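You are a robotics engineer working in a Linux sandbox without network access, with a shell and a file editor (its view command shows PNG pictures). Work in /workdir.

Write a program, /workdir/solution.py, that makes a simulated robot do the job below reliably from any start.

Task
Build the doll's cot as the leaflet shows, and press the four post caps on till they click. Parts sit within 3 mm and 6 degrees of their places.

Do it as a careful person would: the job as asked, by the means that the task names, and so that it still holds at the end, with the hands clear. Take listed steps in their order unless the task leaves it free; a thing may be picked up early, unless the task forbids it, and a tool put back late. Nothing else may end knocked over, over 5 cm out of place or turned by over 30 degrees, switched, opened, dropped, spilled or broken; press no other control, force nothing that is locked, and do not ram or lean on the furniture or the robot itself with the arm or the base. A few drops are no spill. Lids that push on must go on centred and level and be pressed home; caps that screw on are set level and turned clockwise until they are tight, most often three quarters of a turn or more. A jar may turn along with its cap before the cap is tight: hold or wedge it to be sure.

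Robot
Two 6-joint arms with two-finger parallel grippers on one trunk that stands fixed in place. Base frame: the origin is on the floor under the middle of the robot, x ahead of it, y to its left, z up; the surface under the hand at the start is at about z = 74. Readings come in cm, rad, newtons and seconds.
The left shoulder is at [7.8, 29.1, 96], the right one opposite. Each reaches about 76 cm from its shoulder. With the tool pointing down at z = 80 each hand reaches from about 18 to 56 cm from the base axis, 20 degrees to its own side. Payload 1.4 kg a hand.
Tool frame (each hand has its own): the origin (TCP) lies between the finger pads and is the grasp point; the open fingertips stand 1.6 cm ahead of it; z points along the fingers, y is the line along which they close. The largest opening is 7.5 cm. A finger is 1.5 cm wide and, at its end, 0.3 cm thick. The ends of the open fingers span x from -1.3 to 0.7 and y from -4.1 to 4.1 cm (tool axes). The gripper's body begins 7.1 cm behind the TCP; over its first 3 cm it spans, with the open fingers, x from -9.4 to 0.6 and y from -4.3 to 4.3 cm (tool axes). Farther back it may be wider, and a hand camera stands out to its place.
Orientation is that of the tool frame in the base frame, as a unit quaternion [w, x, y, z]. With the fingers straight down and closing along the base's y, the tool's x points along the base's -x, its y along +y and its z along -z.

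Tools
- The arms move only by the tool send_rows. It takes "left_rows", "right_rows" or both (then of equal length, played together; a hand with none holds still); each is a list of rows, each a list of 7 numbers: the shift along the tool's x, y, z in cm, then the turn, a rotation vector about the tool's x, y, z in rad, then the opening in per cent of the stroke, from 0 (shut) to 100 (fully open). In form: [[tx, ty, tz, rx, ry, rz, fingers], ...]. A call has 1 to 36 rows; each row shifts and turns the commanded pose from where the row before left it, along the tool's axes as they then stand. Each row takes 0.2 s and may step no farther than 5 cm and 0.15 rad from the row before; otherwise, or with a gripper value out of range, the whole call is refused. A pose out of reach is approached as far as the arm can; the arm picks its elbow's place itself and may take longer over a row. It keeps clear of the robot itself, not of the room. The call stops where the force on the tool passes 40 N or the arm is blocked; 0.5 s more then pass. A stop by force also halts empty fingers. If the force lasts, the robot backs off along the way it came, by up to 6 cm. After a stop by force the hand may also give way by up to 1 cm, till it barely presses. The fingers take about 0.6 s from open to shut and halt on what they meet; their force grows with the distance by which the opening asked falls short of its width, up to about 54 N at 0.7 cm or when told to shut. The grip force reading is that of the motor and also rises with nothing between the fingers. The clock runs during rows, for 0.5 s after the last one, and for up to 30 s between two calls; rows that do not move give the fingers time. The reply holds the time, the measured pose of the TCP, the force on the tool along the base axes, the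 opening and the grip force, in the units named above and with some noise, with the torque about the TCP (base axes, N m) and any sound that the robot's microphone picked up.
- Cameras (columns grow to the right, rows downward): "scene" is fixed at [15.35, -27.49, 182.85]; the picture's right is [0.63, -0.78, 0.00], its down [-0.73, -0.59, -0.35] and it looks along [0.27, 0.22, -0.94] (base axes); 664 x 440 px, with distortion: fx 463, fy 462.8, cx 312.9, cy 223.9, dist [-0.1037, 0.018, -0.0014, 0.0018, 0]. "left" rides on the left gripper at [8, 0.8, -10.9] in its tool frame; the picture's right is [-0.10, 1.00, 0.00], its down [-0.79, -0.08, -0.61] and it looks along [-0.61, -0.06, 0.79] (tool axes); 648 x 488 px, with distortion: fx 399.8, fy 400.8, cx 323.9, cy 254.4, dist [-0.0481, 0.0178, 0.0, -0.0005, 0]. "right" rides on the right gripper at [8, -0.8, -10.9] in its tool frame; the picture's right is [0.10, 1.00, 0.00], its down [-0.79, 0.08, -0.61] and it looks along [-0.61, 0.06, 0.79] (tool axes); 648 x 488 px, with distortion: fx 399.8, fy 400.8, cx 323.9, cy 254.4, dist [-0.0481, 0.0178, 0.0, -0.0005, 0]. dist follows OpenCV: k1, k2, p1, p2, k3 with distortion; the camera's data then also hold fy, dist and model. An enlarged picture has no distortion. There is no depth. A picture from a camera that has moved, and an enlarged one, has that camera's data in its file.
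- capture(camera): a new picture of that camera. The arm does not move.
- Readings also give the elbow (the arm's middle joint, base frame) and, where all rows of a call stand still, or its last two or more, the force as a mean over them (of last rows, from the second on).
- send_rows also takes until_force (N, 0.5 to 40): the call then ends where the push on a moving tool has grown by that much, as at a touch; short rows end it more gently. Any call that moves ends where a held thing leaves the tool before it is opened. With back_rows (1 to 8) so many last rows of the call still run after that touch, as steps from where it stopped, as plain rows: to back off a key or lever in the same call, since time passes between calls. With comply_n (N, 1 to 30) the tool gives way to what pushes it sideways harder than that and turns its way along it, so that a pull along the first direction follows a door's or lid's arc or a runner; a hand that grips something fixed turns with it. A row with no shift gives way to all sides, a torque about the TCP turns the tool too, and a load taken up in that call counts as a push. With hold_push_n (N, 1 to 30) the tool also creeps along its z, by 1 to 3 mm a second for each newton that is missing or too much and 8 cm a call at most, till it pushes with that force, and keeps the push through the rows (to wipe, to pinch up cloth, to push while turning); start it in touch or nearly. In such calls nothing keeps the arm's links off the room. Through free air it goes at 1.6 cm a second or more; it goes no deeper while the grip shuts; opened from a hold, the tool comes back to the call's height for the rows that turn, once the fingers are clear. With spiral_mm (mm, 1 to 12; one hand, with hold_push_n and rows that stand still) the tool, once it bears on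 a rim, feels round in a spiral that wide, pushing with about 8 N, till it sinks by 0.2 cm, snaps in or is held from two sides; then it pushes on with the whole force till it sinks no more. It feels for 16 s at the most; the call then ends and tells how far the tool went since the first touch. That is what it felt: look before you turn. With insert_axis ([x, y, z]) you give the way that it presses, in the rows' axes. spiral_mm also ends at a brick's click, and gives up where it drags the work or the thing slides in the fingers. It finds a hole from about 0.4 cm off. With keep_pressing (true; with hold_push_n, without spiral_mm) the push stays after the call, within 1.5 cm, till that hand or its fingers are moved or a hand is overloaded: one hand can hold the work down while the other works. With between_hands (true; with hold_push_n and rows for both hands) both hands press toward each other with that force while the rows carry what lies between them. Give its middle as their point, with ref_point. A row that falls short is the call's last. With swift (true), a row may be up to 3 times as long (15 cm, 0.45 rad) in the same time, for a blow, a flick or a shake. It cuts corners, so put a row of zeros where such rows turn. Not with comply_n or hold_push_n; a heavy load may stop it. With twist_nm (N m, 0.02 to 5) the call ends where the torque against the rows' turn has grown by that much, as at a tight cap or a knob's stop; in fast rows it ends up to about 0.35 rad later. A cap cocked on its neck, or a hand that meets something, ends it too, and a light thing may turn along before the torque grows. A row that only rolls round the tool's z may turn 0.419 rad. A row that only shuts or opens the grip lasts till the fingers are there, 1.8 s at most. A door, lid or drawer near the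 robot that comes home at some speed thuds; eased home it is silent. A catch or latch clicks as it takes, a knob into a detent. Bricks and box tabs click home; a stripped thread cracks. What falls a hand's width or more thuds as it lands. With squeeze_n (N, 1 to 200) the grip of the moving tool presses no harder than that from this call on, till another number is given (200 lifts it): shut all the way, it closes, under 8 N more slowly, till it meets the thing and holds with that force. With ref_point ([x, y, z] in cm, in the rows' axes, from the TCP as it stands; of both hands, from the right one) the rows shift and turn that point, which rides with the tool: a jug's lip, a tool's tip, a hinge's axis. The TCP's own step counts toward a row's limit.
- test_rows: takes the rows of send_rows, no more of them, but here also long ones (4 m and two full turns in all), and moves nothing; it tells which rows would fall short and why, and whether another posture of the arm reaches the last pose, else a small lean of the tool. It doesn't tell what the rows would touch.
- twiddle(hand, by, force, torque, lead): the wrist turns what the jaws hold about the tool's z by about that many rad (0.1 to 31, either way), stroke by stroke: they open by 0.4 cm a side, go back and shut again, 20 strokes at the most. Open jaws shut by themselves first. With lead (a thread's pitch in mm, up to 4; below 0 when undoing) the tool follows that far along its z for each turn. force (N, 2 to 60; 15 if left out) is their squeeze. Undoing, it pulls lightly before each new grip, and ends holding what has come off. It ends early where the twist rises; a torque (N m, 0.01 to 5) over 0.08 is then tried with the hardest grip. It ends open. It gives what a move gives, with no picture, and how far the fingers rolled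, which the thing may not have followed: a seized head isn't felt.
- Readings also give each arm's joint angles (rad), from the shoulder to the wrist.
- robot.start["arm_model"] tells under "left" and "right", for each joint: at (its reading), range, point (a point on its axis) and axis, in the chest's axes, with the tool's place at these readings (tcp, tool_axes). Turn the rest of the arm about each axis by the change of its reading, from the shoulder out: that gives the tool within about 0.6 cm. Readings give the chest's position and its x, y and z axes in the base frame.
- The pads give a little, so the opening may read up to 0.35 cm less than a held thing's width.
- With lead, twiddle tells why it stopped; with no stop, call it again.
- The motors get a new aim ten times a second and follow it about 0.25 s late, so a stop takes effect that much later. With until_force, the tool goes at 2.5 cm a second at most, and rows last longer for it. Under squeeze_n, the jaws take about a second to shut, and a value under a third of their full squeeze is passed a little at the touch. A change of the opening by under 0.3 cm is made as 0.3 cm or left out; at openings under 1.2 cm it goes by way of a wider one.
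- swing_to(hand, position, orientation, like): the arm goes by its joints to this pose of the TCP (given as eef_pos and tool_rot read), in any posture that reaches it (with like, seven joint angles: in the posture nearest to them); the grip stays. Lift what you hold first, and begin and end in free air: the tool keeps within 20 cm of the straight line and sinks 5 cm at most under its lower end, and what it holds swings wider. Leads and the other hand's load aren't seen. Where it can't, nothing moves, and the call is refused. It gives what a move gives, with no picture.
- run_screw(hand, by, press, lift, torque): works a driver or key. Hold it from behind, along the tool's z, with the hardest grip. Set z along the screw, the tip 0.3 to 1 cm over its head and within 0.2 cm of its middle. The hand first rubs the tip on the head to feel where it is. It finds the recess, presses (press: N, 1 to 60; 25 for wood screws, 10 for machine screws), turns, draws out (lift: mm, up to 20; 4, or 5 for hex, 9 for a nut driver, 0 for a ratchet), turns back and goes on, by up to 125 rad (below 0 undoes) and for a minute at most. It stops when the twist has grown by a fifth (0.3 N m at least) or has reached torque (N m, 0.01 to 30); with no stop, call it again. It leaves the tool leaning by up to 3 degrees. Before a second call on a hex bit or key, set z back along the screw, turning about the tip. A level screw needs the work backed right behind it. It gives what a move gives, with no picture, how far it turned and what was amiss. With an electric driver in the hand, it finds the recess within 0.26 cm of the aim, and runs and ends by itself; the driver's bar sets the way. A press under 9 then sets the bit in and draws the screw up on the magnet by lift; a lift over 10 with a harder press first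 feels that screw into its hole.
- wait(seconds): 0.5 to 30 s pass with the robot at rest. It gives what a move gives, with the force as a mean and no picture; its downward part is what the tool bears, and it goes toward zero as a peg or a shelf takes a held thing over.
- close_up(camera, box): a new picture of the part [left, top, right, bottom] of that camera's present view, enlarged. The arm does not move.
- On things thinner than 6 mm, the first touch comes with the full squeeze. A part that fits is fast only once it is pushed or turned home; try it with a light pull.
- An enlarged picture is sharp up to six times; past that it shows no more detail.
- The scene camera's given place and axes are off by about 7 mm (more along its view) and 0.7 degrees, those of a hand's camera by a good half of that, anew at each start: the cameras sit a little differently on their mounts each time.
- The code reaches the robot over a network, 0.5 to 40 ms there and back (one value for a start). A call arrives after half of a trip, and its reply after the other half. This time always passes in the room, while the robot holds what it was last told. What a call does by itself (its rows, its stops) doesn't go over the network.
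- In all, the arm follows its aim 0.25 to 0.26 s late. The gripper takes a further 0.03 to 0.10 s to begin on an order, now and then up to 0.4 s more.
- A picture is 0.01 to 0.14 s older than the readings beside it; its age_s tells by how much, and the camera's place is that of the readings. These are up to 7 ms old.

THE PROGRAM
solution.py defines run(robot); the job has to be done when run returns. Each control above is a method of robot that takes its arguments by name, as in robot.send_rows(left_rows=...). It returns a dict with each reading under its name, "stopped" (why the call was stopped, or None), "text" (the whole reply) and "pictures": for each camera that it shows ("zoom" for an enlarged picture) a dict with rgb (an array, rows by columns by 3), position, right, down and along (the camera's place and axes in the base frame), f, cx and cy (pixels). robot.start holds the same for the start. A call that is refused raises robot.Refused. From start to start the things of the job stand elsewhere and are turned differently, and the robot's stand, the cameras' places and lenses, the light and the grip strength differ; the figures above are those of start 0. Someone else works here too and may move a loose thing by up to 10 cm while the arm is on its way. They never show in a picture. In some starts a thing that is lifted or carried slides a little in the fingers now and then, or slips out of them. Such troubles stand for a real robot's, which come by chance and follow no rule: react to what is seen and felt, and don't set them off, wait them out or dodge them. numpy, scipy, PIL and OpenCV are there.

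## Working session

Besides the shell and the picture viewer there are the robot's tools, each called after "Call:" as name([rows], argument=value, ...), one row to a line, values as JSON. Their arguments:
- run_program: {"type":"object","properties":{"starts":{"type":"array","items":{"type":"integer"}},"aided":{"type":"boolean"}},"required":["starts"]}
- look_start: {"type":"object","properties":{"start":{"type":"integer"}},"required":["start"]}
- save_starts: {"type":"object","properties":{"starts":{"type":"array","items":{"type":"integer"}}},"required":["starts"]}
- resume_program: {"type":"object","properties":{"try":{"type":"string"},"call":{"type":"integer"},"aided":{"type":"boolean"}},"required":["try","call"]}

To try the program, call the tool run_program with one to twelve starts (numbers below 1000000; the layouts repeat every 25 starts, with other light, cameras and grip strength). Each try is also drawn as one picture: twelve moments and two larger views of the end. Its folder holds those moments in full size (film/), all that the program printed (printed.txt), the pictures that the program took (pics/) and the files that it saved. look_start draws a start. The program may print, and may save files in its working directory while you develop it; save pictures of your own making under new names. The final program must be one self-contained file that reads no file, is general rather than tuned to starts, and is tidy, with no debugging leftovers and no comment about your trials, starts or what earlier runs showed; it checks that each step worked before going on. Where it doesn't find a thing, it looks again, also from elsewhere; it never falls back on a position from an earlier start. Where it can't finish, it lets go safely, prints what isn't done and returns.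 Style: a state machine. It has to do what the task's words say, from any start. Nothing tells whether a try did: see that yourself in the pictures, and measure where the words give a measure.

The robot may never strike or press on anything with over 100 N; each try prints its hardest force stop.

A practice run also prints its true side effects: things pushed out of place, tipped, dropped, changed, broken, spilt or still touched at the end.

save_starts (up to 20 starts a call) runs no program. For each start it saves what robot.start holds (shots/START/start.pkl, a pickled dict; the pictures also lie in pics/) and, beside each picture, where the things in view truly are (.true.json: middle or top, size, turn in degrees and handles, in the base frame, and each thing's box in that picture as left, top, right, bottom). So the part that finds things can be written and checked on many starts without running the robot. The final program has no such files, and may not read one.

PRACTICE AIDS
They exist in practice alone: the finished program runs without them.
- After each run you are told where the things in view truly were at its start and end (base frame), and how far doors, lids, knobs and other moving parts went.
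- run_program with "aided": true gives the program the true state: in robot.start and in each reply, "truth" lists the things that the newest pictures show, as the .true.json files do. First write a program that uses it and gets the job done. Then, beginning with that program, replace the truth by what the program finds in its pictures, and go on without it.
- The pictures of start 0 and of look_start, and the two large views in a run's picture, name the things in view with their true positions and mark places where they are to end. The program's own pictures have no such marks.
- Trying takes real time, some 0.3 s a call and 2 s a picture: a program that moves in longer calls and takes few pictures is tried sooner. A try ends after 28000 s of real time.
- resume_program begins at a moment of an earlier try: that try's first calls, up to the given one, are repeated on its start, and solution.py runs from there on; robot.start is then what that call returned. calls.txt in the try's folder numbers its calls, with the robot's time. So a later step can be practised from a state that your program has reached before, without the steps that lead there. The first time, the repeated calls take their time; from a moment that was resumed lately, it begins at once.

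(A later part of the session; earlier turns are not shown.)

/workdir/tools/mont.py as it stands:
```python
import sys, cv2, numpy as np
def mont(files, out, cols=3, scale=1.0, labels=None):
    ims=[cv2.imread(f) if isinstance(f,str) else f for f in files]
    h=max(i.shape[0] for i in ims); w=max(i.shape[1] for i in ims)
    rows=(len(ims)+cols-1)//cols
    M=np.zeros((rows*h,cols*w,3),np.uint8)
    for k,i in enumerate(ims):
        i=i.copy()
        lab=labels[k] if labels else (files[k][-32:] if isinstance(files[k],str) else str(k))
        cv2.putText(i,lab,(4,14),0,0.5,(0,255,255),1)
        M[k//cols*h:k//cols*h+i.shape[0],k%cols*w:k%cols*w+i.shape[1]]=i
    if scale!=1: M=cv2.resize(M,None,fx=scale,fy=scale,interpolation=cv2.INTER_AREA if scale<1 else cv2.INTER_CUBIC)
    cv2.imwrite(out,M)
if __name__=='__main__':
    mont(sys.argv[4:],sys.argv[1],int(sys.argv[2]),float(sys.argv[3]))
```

```bash
cd /workdir; cat src/l_moves.py src/i_plan.py
```

```text
# ---------------------------------------------------------------- getting about

OVERHEAD = 18.0  # the hands travel this high over the table, clear of the cot wherever it stands
DISTANCES = (21, 26, 32, 39, 48, 60)  # of a camera from what it looks at
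SIGHTLINES = [[(0, -0.2, 1)], [(0, -0.45, 1), (-0.45, -0.3, 1), (0.45, -0.3, 1)]]  # in its axes, the better ones first


class NoWay(Trouble):
    """There is no free way to a pose."""


class Mover:
    """Takes the hands through the room, clear of the things and of each other."""

    def __init__(self, arms, sight):
        self.arms, self.sight = arms, sight

    def other(self, arm):
        return next(other for other in self.arms.values() if other is not arm)

    def load(self, arm):
        return [thing for thing in self.sight.kit if arm in (thing.parent, thing.root.parent)]

    def balls(self, arm):
        """The hand and what it holds."""
        return np.vstack([hand_balls(arm.hand, arm.opening)]
                         + [skin_balls(thing.kind, inv(arm.pose) @ thing.pose) for thing in self.load(arm)])

    def obstacles(self, arm):
        return self.sight.known(but=self.load(arm)) + self.other(arm).limbs() + BODY

    def go(self, arm, *goals):
        """Takes a hand to the first of some poses to which there is a way, and tells which."""
        for k, goal in enumerate(goals):
            way = route(arm, goal, self.balls(arm), self.obstacles(arm))
            if way is not None:
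                arm.swing(way)
                return k
        raise NoWay(f"the {arm.hand} arm finds no free way")

    def visit(self, arm, poses, costs):
        """Takes a hand to about the cheapest of some poses, and tells which."""
        best = np.argsort(costs)[:6]
        self.rise(arm)
        return best[self.go(arm, *poses[best])]

    def rise(self, arm):
        """Takes a hand up from among the things."""
        poses, balls = np.array([arm.pose, *escapes(arm.hand, arm.pose)]), self.balls(arm)
        efforts = np.linalg.norm((poses - arm.pose) * [25, 25, 25, 1], axis=(1, 2))
        scores = np.minimum(height_over_table(poses, balls), OVERHEAD) - 0.15 * efforts
        usable = (room(arm.solve(poses)) > 1.5) & (gaps(poses, balls, self.obstacles(arm)) > 1.5)
        if usable.any() and scores[usable].max() > scores[0] + 1:
            with contextlib.suppress(NoWay):
                self.go(arm, poses[usable][scores[usable].argmax()])

    def travel(self, arm, goal):
        self.rise(arm)
        self.go(arm, goal)

    def rest(self, arm):
        if differs(arm.pose, rest_pose(arm.hand), 4.0, 0.3):
            self.travel(arm, rest_pose(arm.hand))

    def free_viewpoints(self, arm, target, height=OVERHEAD):
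        """Poses from which a hand can look at a point; if it can, with its lowest part so high over the table."""
        balls, found = self.balls(arm), np.zeros((0, 4, 4))
        for sightlines in SIGHTLINES:
            poses = viewpoints(arm, target, DISTANCES, sightlines)
            if self.sight.leaflet.place is None:
                poses = poses[(poses[:, 2, 3] > 102) | (poses[:, 0, 3] < 42)]
            poses = poses[gaps(poses, balls, self.obstacles(arm)) > 2.6]
            joints = chain(arm.hand, arm.solve(poses))[0]
            forearms = [moved(np.tile(np.eye(4), (len(poses), 1, 1)), at)
                        for at in (joints[:, 2:4].mean(1), joints[:, 3])]
            apart = clearance(forearms, np.array([(0, 0, 0, 5.0)]), self.other(arm).limbs()).reshape(2, -1).min(0)
            found = np.vstack([found, poses[apart > 1]])
            if len(found) > 5:
                heights = height_over_table(found, balls)
                return found[heights >= min(height, np.sort(heights)[-6])]
        raise Trouble(f"the {arm.hand} hand finds no place to look from")

    def openness(self, arm, poses, target, things):
        """How far the camera's line of sight to a point keeps from some things, and that line."""
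        lines = (poses @ MOUNT[arm.hand])[:, :3, 3] - target
        shares = np.linspace(0.1, 0.95, 14) ** 1.3
        along = np.array([shift(*target + share * line) for line in lines for share in shares])
        return clearance(along, np.zeros((1, 4)), things, 3.0).reshape(len(poses), -1).min(1), lines

    def lookouts(self, arm, target, near, things=()):
        """Views of a point past some things from up to three different poses, the handiest for a later pose first."""
        poses = self.free_viewpoints(arm, target)
        postures, (clear, lines) = arm.solve(poses), self.openness(arm, poses, target, things)
        costs = np.linalg.norm(postures - arm.solve(near), axis=1) + 0.02 * np.linalg.norm(lines, axis=1) - 0.3 * clear
        costs += 6 * np.maximum(1.6 - self.openness(arm, poses, target, BODY)[0], 0)
        for _ in range(3):
            best = self.visit(arm, poses, costs)
            yield self.sight.look(arm)
            costs += 3 * np.maximum(1 - np.linalg.norm(postures - postures[best], axis=1) / 0.8, 0)

    def watch(self, part, goal):
        """Takes the free hand to where it sees a held part, a board from its face, clear of the holder's way."""
        holder, arm = part.parent, self.other(part.parent)
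        arm.set_opening(FULL_OPENING)
        poses, balls = self.free_viewpoints(arm, part.pose[:3, 3], 3.0), self.balls(arm)
        around = self.sight.known(but=[part] + self.sight.group(self.sight.frame))
        clear, lines = self.openness(arm, poses, part.pose[:3, 3], holder.limbs() + around)
        costs = 0.012 * np.linalg.norm(lines, axis=1) - 0.2 * clear
        costs -= (part.kind in BOARDS) * abs(unit(lines) @ part.pose[:3, 0])
        for limbs, apart in zip(zip(holder.limbs(), holder.limbs(holder.solve(goal))), (3.0, 7.0)):
            costs += 0.2 * (apart - clearance(poses, balls, limbs, apart))
        self.visit(arm, poses, costs + 0.2 * arm.shyness(arm.solve(poses)))


# ---------------------------------------------------------------- grasps and places

LEAST_GAP = 0.12  # between a hand and what it passes on its way straight up or down
HALF_TURNS, ALL_ROUND = (0.0, math.pi), np.arange(16) * math.pi / 8
ACROSS = math.pi / 2


class Slot:
    """A part's place in the frame. On its way down the part enters a guide at each of the heights `entries`."""

    def __init__(self, kinds, x, y, z, *entries):
        self.kinds, self.place, self.entries = kinds, shift(x, y, z), entries
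        self.heights = np.linspace(0, entries[0] + 1.5, 2 + int(entries[0] / 2))


BOARDS = (HEADBOARD, FOOTBOARD)
STEPS = [[Slot((SLAT,), x, 0, 3.8, 1.2, 0.75) for x in (-6.8, 0, 6.8)],
         [Slot(BOARDS, s * POST_X, 0, RAIL_TOP, PIN_TOP - RAIL_TOP, POST_TOP - RAIL_TOP) for s in BOTH],
         [Slot((SPINDLE,), x, s * POST_Y, RAIL_TOP - TENON, TENON) for s in BOTH for x in HOLES_X],
         [Slot((RAIL,), 0, s * POST_Y, POST_TOP, PIN_TOP - POST_TOP) for s in BOTH],
         [Slot((CAP,), sx * POST_X, sy * POST_Y, 14.9, PIN_TOP - 14.9) for sx in BOTH for sy in BOTH]]
SLOTS = [slot for step in STEPS for slot in step]


def built(site, step, but=None, slack=0.0):
    """The cot at a site as it is when a step is done."""
    slots = SLOTS[:SLOTS.index(step[-1]) + 1]
    parts = [Thing(slot.kinds[0], site @ slot.place, slack=slack) for slot in slots if slot is not but]
    return [Thing(FRAME, site, slack=slack)] + parts


class Grasps:
    """The ways to hold a kind of thing: poses[shape, turn] is the tool's pose in the thing's axes.

    A shape is (place, heading, pitch, width, cost); the turns are those that leave the thing as it was.
    """

    def __init__(self, shapes, turns, lift, spare):
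        self.poses = np.array([[turn(z=t) @ tool_pose(*shape[:3]) for t in turns] for shape in shapes])
        self.pitches, self.widths, self.costs = np.array([shape[2:] for shape in shapes]).T
        self.heights, self.spare = np.linspace(0, lift, 3), spare


def tip_drop(pitch):
    """How far the fingertips reach below the TCP."""
    return max(z * math.cos(pitch) + max(front * math.sin(pitch), back * math.sin(pitch))
               for z, front, back, _, _ in FINGER_SECTIONS[:2])


def board_grasps(kind):
    profile = kind.body.corners[kind.body.corners[:, 2] > 1]
    tops = {y: profile[abs(profile[:, 1] - y).argmin(), 2] for y in (0, -1.9, -3.8, -4.8, 1.9)}
    return Grasps([((0, y, top - 0.75), ACROSS, p, 0.6,
                    0.08 * abs(y) + max(y, 0) + 0.5 * abs(p - 0.3) + 5 * max(p - 0.9, 0))
                   for y, top in tops.items() for p in np.arange(0, 1.26, 0.05)], HALF_TURNS, 4.0, 0.9)


def lifted(poses, height):
    """Poses straight above; but a tool that leans backwards, as under the robot's edge, withdraws along its fingers."""
    along = poses[..., :3, 2] / np.minimum(poses[..., 2, 2:3], -0.5)
    return moved(poses, height * np.where(poses[..., 2, :1] > 0.25, along, (0, 0, 1)))


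PITCHES = np.arange(0, 0.8, 0.15)
GRASPS = {
    SLAT: Grasps([((0, -y, 0.15 + tip_drop(p)), ACROSS, p, 3.6, cost + p)
                  for y, cost in ((0, 0), (1.5, 0.15), (3, 0.3), (4.4, 1.5))
                  for p in (*PITCHES, 0.5, 0.55, 0.84)], HALF_TURNS, 4.0, 0.8),
    RAIL: Grasps([((-x, 0, 0.2 + tip_drop(p)), 0, p, 2.2, 0.15 * x + p + 6 * (x > 5))
                  for x in (0, 2.3, 4.6, 9.4, 11.5) for p in PITCHES], HALF_TURNS, 4.0, 0.8),
    HEADBOARD: board_grasps(HEADBOARD),
    FOOTBOARD: board_grasps(FOOTBOARD),
    SPINDLE: Grasps([((0, 0, 9.0 - 1.5 * p), 0, p, 1.24, 1.5 * p) for p in np.arange(0, 0.95, 0.15)],
                    ALL_ROUND, 3.5, 0.8),
    CAP: Grasps([((-0.8 * math.sin(p), 0, 0.3 + tip_drop(p)), 0, p, 2.3, 1.5 * abs(p) + (p < 0))
                 for p in (-0.75, -0.6, -0.3, *PITCHES, 0.68)], np.arange(24) * math.pi / 12, 4.0, 0.9),
    FRAME: Grasps([((x, s * 5.9, 2.65 + tip_drop(p)), 0, p, 3.2, 0.3 * x) for s in BOTH
                   for x, p in ((0.4, 0.0), (1.4, 0.1), (3.6, 0.3), (5.2, 0.45), (6.2, 0.55), (6.8, 0.65))],
                  HALF_TURNS, 6.0, 0.9)}
RELEASE = 0.45  # how far each finger backs off to let go
PASSING_COST, RELAY_COST, AWKWARD, HOPELESS = 8.0, 8.0, 11.0, 100.0
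FINGERTIPS = np.array([(x, y, 1.6) for x in FINGER_SECTIONS[0, 1:3] for y in (-0.22, 0.22)])


class Dip:
    """How a part goes in between two guides: cocked, with one corner first, set `inset` clear of its guide's end.

    Then that corner is drawn home and the other one swayed down: `sway` has the first corner's depth and shift,
    and the part's roll and yaw about it. The corner nearer to the arm leads, or for a grasp in the middle the
    `far` one.
    """

    def __init__(self, half, inset, sway, far=False):
        self.half, self.inset, self.roll, self.far = half, inset, sway[0][2], far
        self.sway = np.vstack([np.linspace(a, b, 4, endpoint=False) for a, b in zip(sway, sway[1:])])

    def corners(self, grasp):
        """The two corners, the leading one first."""
        side = 1 if (grasp[1, 0] < 0) != (self.far and abs(grasp[1, 3]) < 0.8) else -1
        return np.array([(0, s * self.half, 0) for s in BOTH]) * side

    def cocked(self, grasp, x, y, roll, yaw=0.0):
        first = self.corners(grasp)[0]
        inward = -np.sign(first[1])
        return shift(*first + (x, inward * y, 0)) @ turn(x=inward * roll) @ turn(z=yaw) @ shift(*-first)


DIPS = dict.fromkeys(BOARDS, Dip(5.75, 0.1, [
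    (-0.5, -0.3, 0.05, 0), (-0.6, -0.3, 0.045, 0.03), (-0.65, -0.3, 0.04, 0),
    (-0.7, -0.3, 0.035, -0.03), (-0.8, -0.2, 0.03, 0), (-0.9, -0.1, 0.015, 0)]))
DIPS[SLAT] = Dip(5.2, 0.3, [
    (-0.55, 0.0, 0.12, 0), (-0.65, -0.35, 0.11, 0), (-0.7, -0.35, 0.06, 0),
    (-0.75, -0.25, 0.045, 0.03), (-0.75, -0.2, 0.03, -0.03), (-0.8, -0.1, 0.0, 0)], far=True)
COCKED = {kind: np.array([[way.cocked(grasp, 0, 0, way.roll) for grasp in turns] for turns in GRASPS[kind].poses])
          for kind, way in DIPS.items()}


class Hooks:
    """Poses of the shut hand with its fingertips just behind an edge of a flat part, with `spots` and `normals`."""

    def __init__(self, kind, count):
        (x, y), poses, spots, normals = kind.half, [], [], []
        shares = np.linspace(-1, 1, count) * (1 - 1.9 / max(x, y))
        edges = [(0, x, y * share) for share in (shares if y > x else [0])]
        edges += [(ACROSS, y, x * share) for share in (shares if x > y else [0])]
        for (facing, out, along), half_turn in itertools.product(edges, HALF_TURNS):
            edge = turn(z=facing + half_turn) @ shift(out, along, kind.height)
            for swerve, lean, roll in itertools.product(np.linspace(-1.2, 1.2, 9), (0.3, 0.55, 0.75, 0.9, 1.0),
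                                                        np.arange(-2, 3) * math.pi / 4):
                T = tool_pose((0, 0, 0), swerve, lean) @ turn(z=roll)
                tips, run = apply(T, FINGERTIPS), 0.5 / math.tan(1.38 - lean)
                tip = np.array([0.45 + run * math.cos(swerve), run * math.sin(swerve), -0.5])
                poses.append(edge @ moved(T, tip - [tips[:, 0].min(), tips[:, 1].mean(), tips[:, 2].min()]))
                spots.append(edge[:3, 3])
                normals.append(edge[:3, 0])
        self.poses, self.spots, self.normals = np.array(poses)[:, None], np.array(spots), np.array(normals)


HOOKS = {SLAT: Hooks(SLAT, 3), RAIL: Hooks(RAIL, 7)}


def pinch_costs(room_left, least, scale):
    """Costs that rise steeply as the room for errors runs out."""
    share = scale / np.maximum(room_left, least)
    return np.where(room_left > least, share + share ** 2, np.inf)


def reach_costs(arm, poses, heights):
    """How awkward each pose and the way straight up from it is for an arm; infinite where it is out of reach."""
    q = arm.solve(np.array([lifted(poses, height) for height in (heights[0], heights[-1])]))
    return pinch_costs(room(q).min(0), LEAST_ROOM, 1.7) + 0.1 * q[0, ..., 5] ** 2 + arm.shyness(q[0])


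def gap_costs(hand, poses, heights, openings, things, wanted=True):
    """How tight the room for the hand is at poses[shape, turn] and on the way up; infinite where it would touch."""
    gap, wanted = np.zeros(poses.shape[:2]), np.broadcast_to(wanted, poses.shape[:2])
    for opening in np.unique(openings):
        some, balls = wanted & (openings == opening)[:, None], hand_balls(hand, opening)
        if some.any():
            stack = [lifted(poses[some], height) for height in heights]
            least = np.minimum(clearance(stack, balls, things, 2.0), clearance(stack, guarded(balls), BODY, 2.0))
            gap[some] = least.reshape(len(heights), -1).min(0) * (height_over_table(poses[some], balls) > 0)
    return pinch_costs(gap, LEAST_GAP, 0.55)


def grasp_costs(arm, kind, place, things, heights=None):
    """The cost of each grasp of a thing at this place: to take it, or with `heights` to put it there."""
    grasps = GRASPS[kind]
    openings = grasps.widths + 2 * (grasps.spare if heights is None else RELEASE)
    poses = raised(place, max(TABLE - place[..., 2, 3].min(), 0)) @ grasps.poses
    heights = grasps.heights if heights is None else heights
    costs = reach_costs(arm, poses, heights)
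    return costs + gap_costs(arm.hand, poses, heights, openings, things, np.isfinite(costs))


@functools.cache
def fitting_costs(hand, kind, slot):
    """How tight each grasp is at a slot when the rest of its step is in place."""
    site, grasps, step = shift(50, 0, TABLE), GRASPS[kind], next(step for step in STEPS if slot in step)
    return gap_costs(hand, site @ slot.place @ grasps.poses, slot.heights, grasps.widths + 2 * RELEASE,
                     built(site, step, slot))


@functools.cache
def passing_costs(kind):
    """The cost of passing a board from each shape of grasp to each other one: the hands have to lean apart."""
    grasps = GRASPS[kind]
    back = np.array([(np.interp(-z, -FINGER_SECTIONS[:, 0], FINGER_SECTIONS[:, 2]), 0, z, 1)
                     for z in np.linspace(1.6, -12, 28)])
    backs = (back @ grasps.poses.swapaxes(-1, -2))[..., 1:3]
    gap = np.array([np.linalg.norm(own[:, None, None] - backs[:, 1], axis=-1).min((0, 2)) for own in backs[:, 0]])
    leans = np.add.outer(grasps.pitches, grasps.pitches)
    apart = -np.add.outer(grasps.poses[:, 0, 1, 3], grasps.poses[:, 0, 1, 3])
    return np.where((apart > np.maximum(3.7, 17 * (1.62 - leans))) & (gap > 1.8), PASSING_COST, np.inf)


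def only(costs, shape, turn):
    """Costs that allow just one grasp."""
    costs = np.full_like(costs, np.inf)
    costs[shape, turn] = 0
    return costs


def differs(A, B, distance, angle):
    change = to_vec(inv(A) @ B)
    return norm(change[:3]) > distance or norm(change[3:]) > angle


def flat_places(xs, ys, height, yaws):
    return np.array([flat(x, y, height, yaw) for x, y, yaw in itertools.product(xs, ys, yaws)])


class Errand:
    """The best way for an arm to take a thing and put it somewhere, from the costs of the grasps at both ends.

    `target` is where the thing ends: in the frame's axes if it goes into a slot, else in the room's.
    There the other arm takes it over if the errand has a `sequel`.
    """

    def __init__(self, arm, thing, taking, putting, target, slot=None):
        grasps = GRASPS[thing.kind]
        costs = grasps.costs + taking.min(1) + putting.min(1)
        shape = costs.argmin()
        self.arm, self.thing, self.slot, self.cost, self.sequel = arm, thing, slot, costs[shape], None
        self.grasp = grasps.poses[shape, taking[shape].argmin()]
        self.target = target @ grasps.poses[shape, putting[shape].argmin()] @ inv(self.grasp)
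        self.width, self.spare, self.lift = grasps.widths[shape], grasps.spare, grasps.heights[-1]


class Drag:
    """A plan to hook a flat part with the fingertips and draw it along the table to `target`."""

    width, spare, lift, slot, sequel = 0.0, 0.0, 4.0, None, None

    def __init__(self, arm, thing, grasp, target, cost):
        self.arm, self.thing, self.grasp, self.target, self.cost = arm, thing, grasp, target, cost


def cheapest(errands):
    return min((errand for errand in errands if errand and np.isfinite(errand.cost)), key=lambda errand: errand.cost,
               default=None)
```

```bash
cd /workdir; grep -n "TROUBLE\|LOST" runs/032_start308/log.txt | cut -c1-200; wc -l runs/032_start308/log.txt; cat runs/032_start308/printed.txt | head -30
```

```text
204:[303 p70 56s] TROUBLE the headboard is out of sight
212:[313 p73 57s] TROUBLE the headboard is out of sight
645:[945 p205 86s] TROUBLE the right arm stopped in row 8 (right hand): the held thing left the tool; the commanded pose is now the measured one
647:[946 p205 86s] LOST top rail [ 21.497 -47.417  90.373]
669:[987 p221 91s] TROUBLE there is no way to go on
693:[1018 p231 94s] TROUBLE the right arm fell short
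734:[1062 p244 100s] TROUBLE the top rail is gone
741:[1070 p246 116s] TROUBLE there is no way to go on
744:[1072 p246 130s] TROUBLE there is no way to go on
757:[1094 p254 132s] TROUBLE there is no way to go on
766:[1105 p258 146s] TROUBLE there is no way to go on
769:[1107 p258 159s] TROUBLE there is no way to go on
782:[1129 p266 161s] TROUBLE there is no way to go on
784 runs/032_start308/log.txt
Setback: the headboard is out of sight.
Setback: the headboard is out of sight.
Setback: the right arm stopped in row 8 (right hand): the held thing left the tool; the commanded pose is now the measured one.
Setback: there is no way to go on.
Setback: the right arm fell short.
Setback: the top rail is gone.
Setback: there is no way to go on.
Setback: there is no way to go on.
Setback: there is no way to go on.
Setback: there is no way to go on.
Setback: there is no way to go on.
Setback: there is no way to go on.
Not done: 1 top rail, 4 post cap
filled 14 [1130] [266] 161
```

```bash
cd /workdir; sed -n 625,784p runs/032_start308/log.txt | cut -c1-220
```

```text
[925 p202 85s]   home -0.19859909394770625 [3.7, 0.6, 4.9] 
[928 p202 85s] == check
[929 p203 85s] frame in 203 right 323 0.90 0.87 0.52 x=0.9 [46.36  -5.597  1.415]
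[929 p203 85s] placed 181 0.97 [ 0.005  0.002 -0.015  0.007 -0.002 -0.001] None 0.97 other 175 175 [ 0.013  0.011 -0.016  0.006 -0.008 -0.001]
[929 p203 85s] == go_on
[929 p203 85s] == choose
[929 p203 85s] == approach right top rail [ 21. -47.] to [ 0.   6.4 13.5] pitch 0.15 at [0.  0.  1.8] cost 2.6
[934 p204 85s] frame in 204 right None [46.36  -5.597  1.415]
[934 p204 85s]   loose top rail 204 n=294 1.00 1.00 0.94 x=0.3
[936 p205 85s] frame in 205 right None [46.36  -5.597  1.415]
[936 p205 85s]   loose top rail 205 n=137 0.95 0.95 0.61 x=0.2
[936 p205 85s] change [-0.206 -0.206  0.106 -0.     0.002 -0.004]
[936 p205 85s] == grip
[939 p205 85s] descent [ 0.155 -0.181 -0.119 -0.021 -0.02   0.002]
[940 p205 85s] grasp miss [-0.056  0.026  0.048  0.01   0.001 -0.   ]
[942 p205 85s] opening 2.14 2.2
[943 p205 85s] == carry right top rail [ 21. -47.] to [ 0.   6.4 13.5] pitch 0.15 at [0.  0.  1.8] cost 2.6
[944 p205 86s] STOPPED stopped in row 8 (right hand): the held thing left the tool; the commanded pose is now the measured one
[944 p205 86s] HEARD thud
[944 p205 86s] TEXT ['heard: thud']
[945 p205 86s] TROUBLE the right arm stopped in row 8 (right hand): the held thing left the tool; the commanded pose is now the measured one
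[945 p205 86s] == recover
[946 p205 86s] LOST top rail [ 21.497 -47.417  90.373]
[948 p205 86s] == choose
[948 p205 86s] == search
[952 p206 86s] frame in 206 left 525 0.89 0.83 0.78 x=1.8 [46.371 -5.646  1.412]
[954 p207 87s] frame in 207 left 549 0.90 0.86 0.78 x=0.9 [46.384 -5.639  1.412]
[956 p208 87s] frame in 208 left 572 0.92 0.89 0.85 x=1.0 [46.383 -5.631  1.412]
[958 p209 87s] frame in 209 left 398 0.90 0.88 0.80 x=1.4 [46.381 -5.628  1.412]
[960 p210 88s] frame in 210 left 500 0.94 0.90 0.81 x=1.8 [46.369 -5.632  1.412]
[964 p211 88s] frame in 211 right 664 0.88 0.80 0.79 x=1.0 [46.371 -5.633  1.412]
[966 p212 88s] frame in 212 right 224 0.91 0.84 0.82 x=2.0 [46.353 -5.636  1.411]
[968 p213 88s] frame in 213 right None [46.353 -5.636  1.411]
[968 p213 88s] == choose
[968 p213 88s] == search
[970 p214 89s] frame in 214 right 349 0.91 0.86 0.77 x=1.8 [46.354 -5.62   1.411]
[972 p215 89s] frame in 215 right 597 0.93 0.81 0.86 x=0.5 [46.351 -5.621  1.411]
[974 p216 89s] frame in 216 right 454 0.84 0.80 0.76 x=0.7 [46.35  -5.619  1.411]
[977 p217 89s] frame in 217 left 696 0.96 0.91 0.87 x=1.2 [46.353 -5.619  1.411]
[979 p218 90s] frame in 218 left 278 0.92 0.84 0.88 x=0.8 [46.355 -5.613  1.411]
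[982 p219 90s] frame in 219 right 579 0.81 0.70 0.69 x=2.2 [46.353 -5.619  1.411]
[985 p220 90s] frame in 220 right 303 0.92 0.88 0.62 x=0.7 [46.355 -5.615  1.411]
[987 p221 90s] frame in 221 right None [46.355 -5.615  1.411]
[987 p221 90s] == choose
[987 p221 91s] TROUBLE there is no way to go on
[987 p221 91s] == recover
[989 p221 91s] == choose
[989 p221 91s] == search
[991 p222 91s] frame in 222 right 429 0.91 0.83 0.79 x=0.8 [46.357 -5.617  1.411]
[993 p223 91s] frame in 223 right 760 0.93 0.86 0.83 x=0.4 [46.356 -5.618  1.411]
[995 p224 91s] frame in 224 right 681 0.92 0.83 0.85 x=0.7 [46.355 -5.621  1.411]
[998 p225 91s] frame in 225 left 742 0.95 0.93 0.87 x=1.5 [46.356 -5.626  1.411]
[1000 p226 92s] frame in 226 left 553 0.85 0.80 0.62 x=1.0 [46.359 -5.633  1.411]
[1003 p227 92s] frame in 227 right 434 0.93 0.88 0.77 x=0.7 [46.359 -5.632  1.411]
[1006 p228 92s] frame in 228 right 237 0.95 0.90 0.90 x=1.3 [46.356 -5.638  1.411]
[1006 p228 92s] == choose
[1006 p228 93s] == approach right top rail [ 14. -45.] to [ 15.8 -38.3  74. ] pitch 0.55 at [-13.7  -0.3   2.4] cost 2.1
[1009 p229 93s] frame in 229 right None [46.356 -5.638  1.411]
[1009 p229 93s]   loose top rail 229 None
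[1011 p230 93s] frame in 230 right None [46.356 -5.638  1.411]
[1011 p230 94s]   loose top rail 230 n=284 0.72 0.62 0.53 x=0.2
[1013 p231 94s] frame in 231 right None [46.356 -5.638  1.411]
[1013 p231 94s]   loose top rail 231 False
[1013 p231 94s] change [ 0.081  0.085  0.164 -0.    -0.     0.006]
[1013 p231 94s] == drag
[1015 p231 94s] descent [ 0.001 -0.207 -0.097 -0.06  -0.009 -0.054]
[1016 p231 94s] touch [ 0.135 -0.164  0.266 -0.023 -0.001  0.078] [0.4, -0.6, 1.1]
[1017 p231 94s] TEXT ["right hand out of reach, approached as far as the arm can: row 8 (row 8: the arm would meet the robot's body; short by 0.8 cm and 0.0 rad)"]
[1018 p231 94s] TROUBLE the right arm fell short
[1018 p231 94s] == recover
[1022 p231 94s] == choose
[1022 p231 94s] == approach right top rail [ 14. -45.] to [ 16.8 -35.4  74.2] pitch 0.55 at [-13.7  -0.3   2.5] cost 1.3
[1026 p232 94s] frame in 232 right None [46.356 -5.638  1.411]
[1026 p232 94s]   loose top rail 232 n=278 0.79 0.72 0.72 x=0.8
[1028 p233 95s] frame in 233 right None [46.356 -5.638  1.411]
[1028 p233 95s]   loose top rail 233 None
[1030 p234 95s] frame in 234 right None [46.356 -5.638  1.411]
[1030 p234 95s]   loose top rail 234 n=294 0.73 0.68 0.51 x=0.2
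[1030 p234 95s] change [ 3.817 -0.281 -0.046 -0.    -0.     0.015]
[1030 p234 95s] == choose
[1030 p234 95s] == approach right top rail [ 15. -42.] to [ 16.3 -34.6  74.2] pitch 0.55 at [-13.7  -0.3   2.5] cost 0.7
[1033 p235 96s] frame in 235 right None [46.356 -5.638  1.411]
[1033 p235 96s]   loose top rail 235 n=217 0.69 0.63 0.41 x=0.2
[1035 p236 96s] frame in 236 right None [46.356 -5.638  1.411]
[1035 p236 96s]   loose top rail 236 n=71 1.00 1.00 1.00 x=0.3
[1035 p236 96s] change [-0.227 -0.046 -0.14   0.001  0.    -0.009]
[1035 p236 96s] == drag
[1037 p236 96s] descent [ 0.009  0.026  0.034 -0.011  0.016  0.006]
[1038 p236 96s] touch [-0.034 -0.226  0.266 -0.014 -0.     0.009] [-1.4, -0.1, 1.4]
[1039 p236 96s] drawn [ 0.005 -0.02   0.124  0.007  0.014  0.036] [-0.3, -2.7, -1.8]
[1045 p237 96s] frame in 237 right None [46.356 -5.638  1.411]
[1045 p237 96s]   loose top rail 237 None
[1047 p238 97s] frame in 238 right None [46.356 -5.638  1.411]
[1047 p238 97s]   loose top rail 238 n=120 0.94 0.91 0.78 x=1.2
[1050 p239 97s] frame in 239 right None [46.356 -5.638  1.411]
[1050 p239 97s]   loose top rail 239 None
[1052 p240 97s] frame in 240 right None [46.356 -5.638  1.411]
[1052 p240 97s]   loose top rail 240 None
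[1054 p241 97s] frame in 241 right 102 0.89 0.88 0.78 x=2.4 [46.357 -5.631  1.411]
[1054 p241 98s]   loose top rail 241 n=196 0.74 0.71 0.38 x=0.2
[1054 p241 98s] dragged [-0.509 -2.567 -0.033  0.     0.001 -0.148]
[1054 p241 98s] == choose
[1054 p241 98s] == approach right top rail [ 18. -36.] to [ 17.1 -32.4  74.1] pitch 0.55 at [ 7.7 -1.8  2.5] cost 3.3
[1057 p242 98s] frame in 242 right None [46.357 -5.631  1.411]
[1057 p242 98s]   loose top rail 242 None
[1060 p243 99s] frame in 243 right None [46.357 -5.631  1.411]
[1060 p243 99s]   loose top rail 243 None
[1062 p244 100s] frame in 244 right None [46.357 -5.631  1.411]
[1062 p244 100s]   loose top rail 244 None
[1062 p244 100s] TROUBLE the top rail is gone
[1062 p244 100s] == recover
[1065 p244 100s] == choose
[1065 p244 100s] == search
[1068 p245 100s] frame in 245 left 548 0.89 0.84 0.80 x=1.3 [46.362 -5.634  1.41 ]
[1070 p246 101s] frame in 246 left 757 0.90 0.86 0.78 x=1.5 [46.365 -5.628  1.411]
[1070 p246 101s] == choose
[1070 p246 116s] TROUBLE there is no way to go on
[1070 p246 116s] == recover
[1072 p246 116s] == choose
[1072 p246 130s] TROUBLE there is no way to go on
[1072 p246 130s] == recover
[1074 p246 130s] == choose
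[1074 p246 130s] == search
[1077 p247 130s] frame in 247 right 627 0.95 0.87 0.90 x=1.1 [46.364 -5.627  1.411]
[1079 p248 130s] frame in 248 right 668 0.94 0.88 0.89 x=2.0 [46.365 -5.631  1.41 ]
[1081 p249 130s] frame in 249 right 581 0.92 0.89 0.85 x=0.5 [46.364 -5.633  1.41 ]
[1084 p250 131s] frame in 250 left 618 0.86 0.82 0.65 x=0.7 [46.366 -5.639  1.41 ]
[1086 p251 131s] frame in 251 left 309 0.93 0.93 0.80 x=1.0 [46.365 -5.637  1.41 ]
[1089 p252 131s] frame in 252 right 425 0.93 0.88 0.76 x=0.6 [46.366 -5.637  1.41 ]
[1092 p253 131s] frame in 253 right 241 0.85 0.77 0.74 x=0.6 [46.364 -5.638  1.41 ]
[1094 p254 131s] frame in 254 right None [46.364 -5.638  1.41 ]
[1094 p254 131s] == choose
[1094 p254 132s] TROUBLE there is no way to go on
[1094 p254 132s] == recover
[1096 p254 132s] == choose
[1096 p254 132s] == search
[1098 p255 132s] frame in 255 right 584 0.91 0.84 0.82 x=1.0 [46.363 -5.638  1.41 ]
[1100 p256 132s] frame in 256 right 706 0.93 0.87 0.89 x=0.7 [46.363 -5.639  1.41 ]
[1102 p257 133s] frame in 257 right 624 0.93 0.85 0.85 x=2.0 [46.359 -5.641  1.41 ]
[1105 p258 133s] frame in 258 left 522 0.94 0.89 0.86 x=1.1 [46.361 -5.644  1.41 ]
[1105 p258 133s] == choose
[1105 p258 146s] TROUBLE there is no way to go on
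[1105 p258 146s] == recover
[1107 p258 146s] == choose
[1107 p258 159s] TROUBLE there is no way to go on
[1107 p258 159s] == recover
[1109 p258 159s] == choose
[1109 p258 159s] == search
[1112 p259 159s] frame in 259 right 549 0.92 0.84 0.84 x=1.8 [46.361 -5.643  1.41 ]
[1114 p260 159s] frame in 260 right 572 0.97 0.93 0.95 x=0.7 [46.362 -5.641  1.41 ]
[1116 p261 159s] frame in 261 right 659 0.92 0.85 0.84 x=1.2 [46.361 -5.643  1.41 ]
[1119 p262 159s] frame in 262 left 519 0.95 0.91 0.86 x=1.2 [46.363 -5.644  1.41 ]
[1121 p263 160s] frame in 263 left 403 0.89 0.87 0.77 x=0.8 [46.363 -5.646  1.41 ]
[1124 p264 160s] frame in 264 right 430 0.95 0.90 0.78 x=0.4 [46.364 -5.646  1.41 ]
[1127 p265 160s] frame in 265 right 216 0.77 0.73 0.69 x=0.3 [46.364 -5.647  1.41 ]
[1129 p266 161s] frame in 266 right None [46.364 -5.647  1.41 ]
[1129 p266 161s] == choose
[1129 p266 161s] TROUBLE there is no way to go on
[1129 p266 161s] == give_up
[1130 p266 161s] end
```

View /workdir/runs/032_start308/film.png

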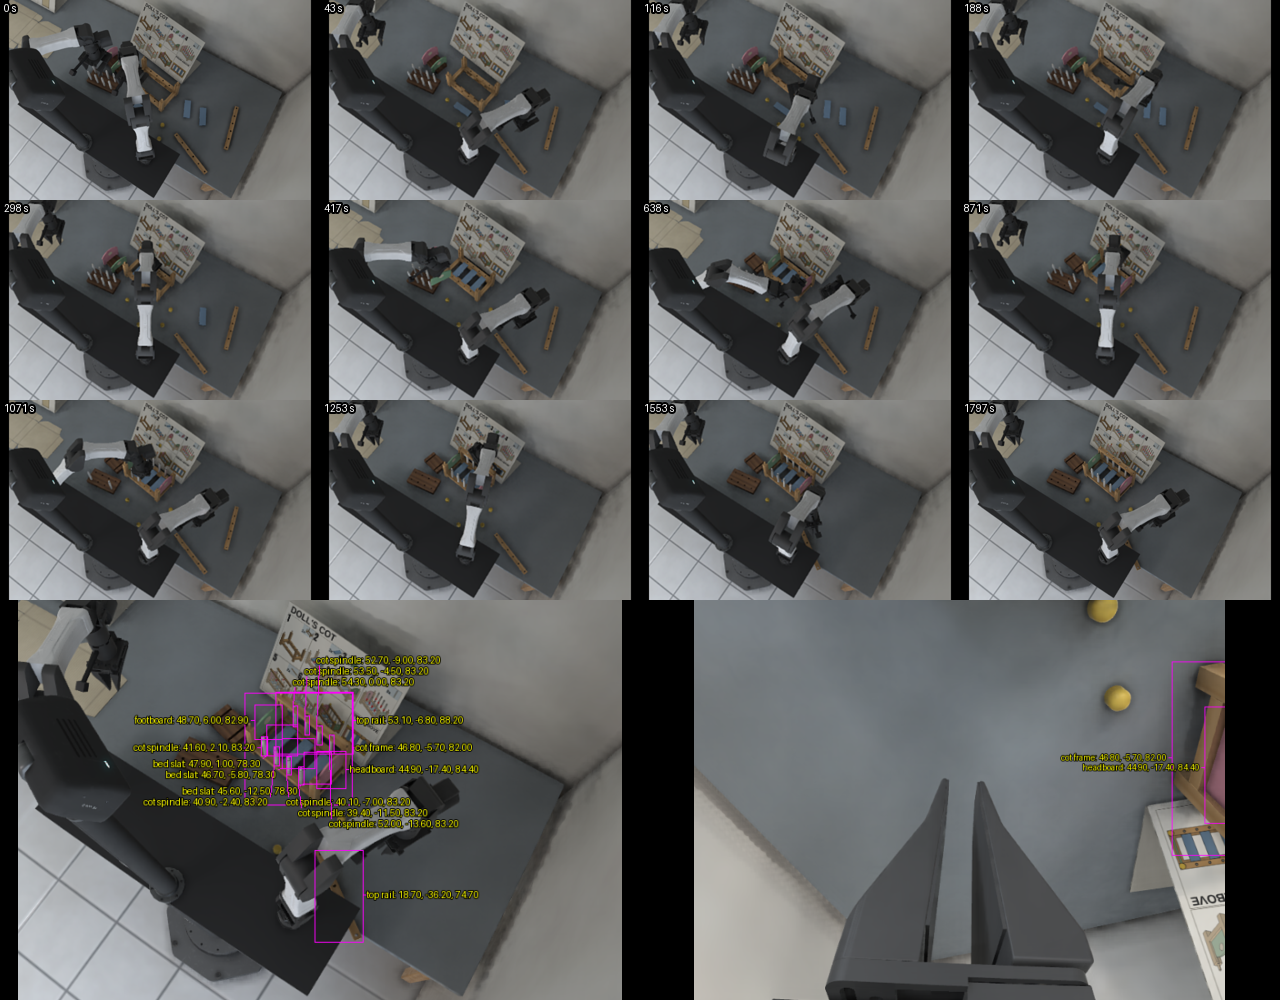

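```bash
cd /workdir; cat tools/dbg.py | head -80; ls runs/032_start308/ | grep state | tail -25 | tr '\n' ' '
```

```text
import cv2, numpy as np, pickle, json, sys, glob
sys.path.insert(0,'/workdir/tools')
from mont import mont
np.set_printoptions(precision=3,suppress=True,linewidth=170)
def load(*names):
    ns={}
    if not names: names=[f.split('/')[-1][:-3] for f in sorted(glob.glob('/workdir/src/*.py'))]
    [exec(compile(open(f'/workdir/src/{n}.py').read(),f'/workdir/src/{n}.py','exec'),ns) for n in names]
    return ns
def loadpic(path):
    d=json.load(open(path.replace('.png','.json'))); d['rgb']=cv2.imread(path)[:,:,::-1]; return d
def draw(ns,pic,scene,outlines=(),k=2,wire=True):
    im=cv2.resize(pic.rgb[:,:,::-1].astype(np.uint8),None,fx=k,fy=k,interpolation=cv2.INTER_CUBIC)
    P=lambda p:(int(round((p[0]+0.5)*k-0.5)),int(round((p[1]+0.5)*k-0.5)))
    if wire:
      for body,T in scene:
        if not len(body.samples): continue
        pts=ns['apply'](T,body.samples[:,:3]); px=pic.project(pts); ok=pic.inside(px)&(pts[:,2]>1)
        n=body.samples[:,6:].reshape(-1,2,3)@T[:3,:3].T; fc=np.einsum('nij,nj->ni',n,pts)<0
        ok&=(fc[:,0]!=fc[:,1])|((n[:,0]*n[:,1]).sum(1)<0.8)
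        d,_=ns['cast'](scene,ns['unit'](pts[ok])); vis=d>np.linalg.norm(pts[ok],axis=1)-0.1
        for p in px[ok][vis]: cv2.circle(im,P(p),1,(255,255,0),-1)
    for o in outlines:
        m=np.full(len(o.points),9.); m[o.found]=abs(o.misses(scene[o.index][1]))[o.found]
        px=pic.project(ns['apply'](scene[o.index][1],o.points))
        for p,e in zip(px,m): cv2.circle(im,P(p),1,(0,255,0) if e<1 else (0,0,255),-1)
    return im
import io
def loadjob(ns,path):
    u=pickle.Unpickler(open(path,'rb')); u.persistent_load=lambda k: None if k in("ROBOT","NONE") else ns['SLOTS'][k] if isinstance(k,int) else ns[k]
    return u.load()
def truth_of(s):
    th={}
    for c in ['scene','left','right']:
        for t in json.load(open(f'/workdir/shots/{s%25}/pics/000_{c}.true.json'))['things']: th[(t['name'],tuple(t['centre']))]=t
    return list(th.values())
def runpic(run,n):
    fs=sorted(glob.glob(f'/workdir/runs/{run}/pics/*.png')); return fs[n]
def views_of(ns,d,cal):
    fs=[f for f in sorted(glob.glob(d+'/pics/*.png'),key=lambda f:int(f.split('/')[-1].split('_')[0])) if not f.split('/')[-1].startswith('000')]
    V=pickle.load(open(d+'/views.pk','rb'))
    def get(n):
        v=[v for v in V if v['pic']==n][0]
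        w=ns['View'](cal,v['hand'],v['q'],v['opening'],ns['Picture'](loadpic(fs[n-1]),v['grey'])); w.truth=v['truth']; w.number=n; return w
    return get
def restore(ns,d,n,state=None):
    """job as it was just before picture n was used; the view"""
    V=pickle.load(open(d+'/views.pk','rb')); v=[v for v in V if v['pic']==n][0]
    fs=sorted(f for f in glob.glob(d+'/state_[0-9]*.pk') if int(f.split('/')[-1].split('_')[1])<v['call'])
    import os; fs.sort(key=os.path.getmtime)
    job,_,_=loadjob(ns,state or fs[-1]); job.calibration.x=v['x'].copy()
    if 'P' in v: job.calibration.P=v['P'].copy(); job.calibration.gripped=v['gripped']; job.link.readings=v['readings']
    else:
        T=ns['forward'](v['hand'],v['q']); x,y,z,w=ns['Rotation'].from_matrix(T[:3,:3]).as_quat()
        job.link.readings=dict(job.link.readings); job.link.readings.update({v['hand']+'_eef_pos':T[:3,3],v['hand']+'_tool_rot':[w,x,y,z]})
    job.sight.frame.place=job.calibration.frame()
    for t in job.sight.kit:
        if isinstance(t.parent,ns['Arm']): t.place=job.calibration.held()
    return job,views_of(ns,d,job.calibration)(n)
def spyfits(ns):
    fits=[]; init=ns['Fit'].__init__
    def f(self,*a,**k):
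        init(self,*a,**k); fits.append(self); print('   fit',self.count,self.hits,round(self.share,2),round(self.colour,2),round(self.support,2),self.x.round(2))
    ns['Fit'].__init__=f; return fits
state_1035_drag.pk state_1054_approach.pk state_1054_choose.pk state_1062_recover.pk state_1065_choose.pk state_1065_search.pk state_1070_choose.pk state_1070_recover.pk state_1072_choose.pk state_1072_recover.pk state_1074_choose.pk state_1074_search.pk state_1094_choose.pk state_1094_recover.pk state_1096_choose.pk state_1096_search.pk state_1105_choose.pk state_1105_recover.pk state_1107_choose.pk state_1107_recover.pk state_1109_choose.pk state_1109_search.pk state_1129_choose.pk state_1129_give_up.pk state_end.pk 
```

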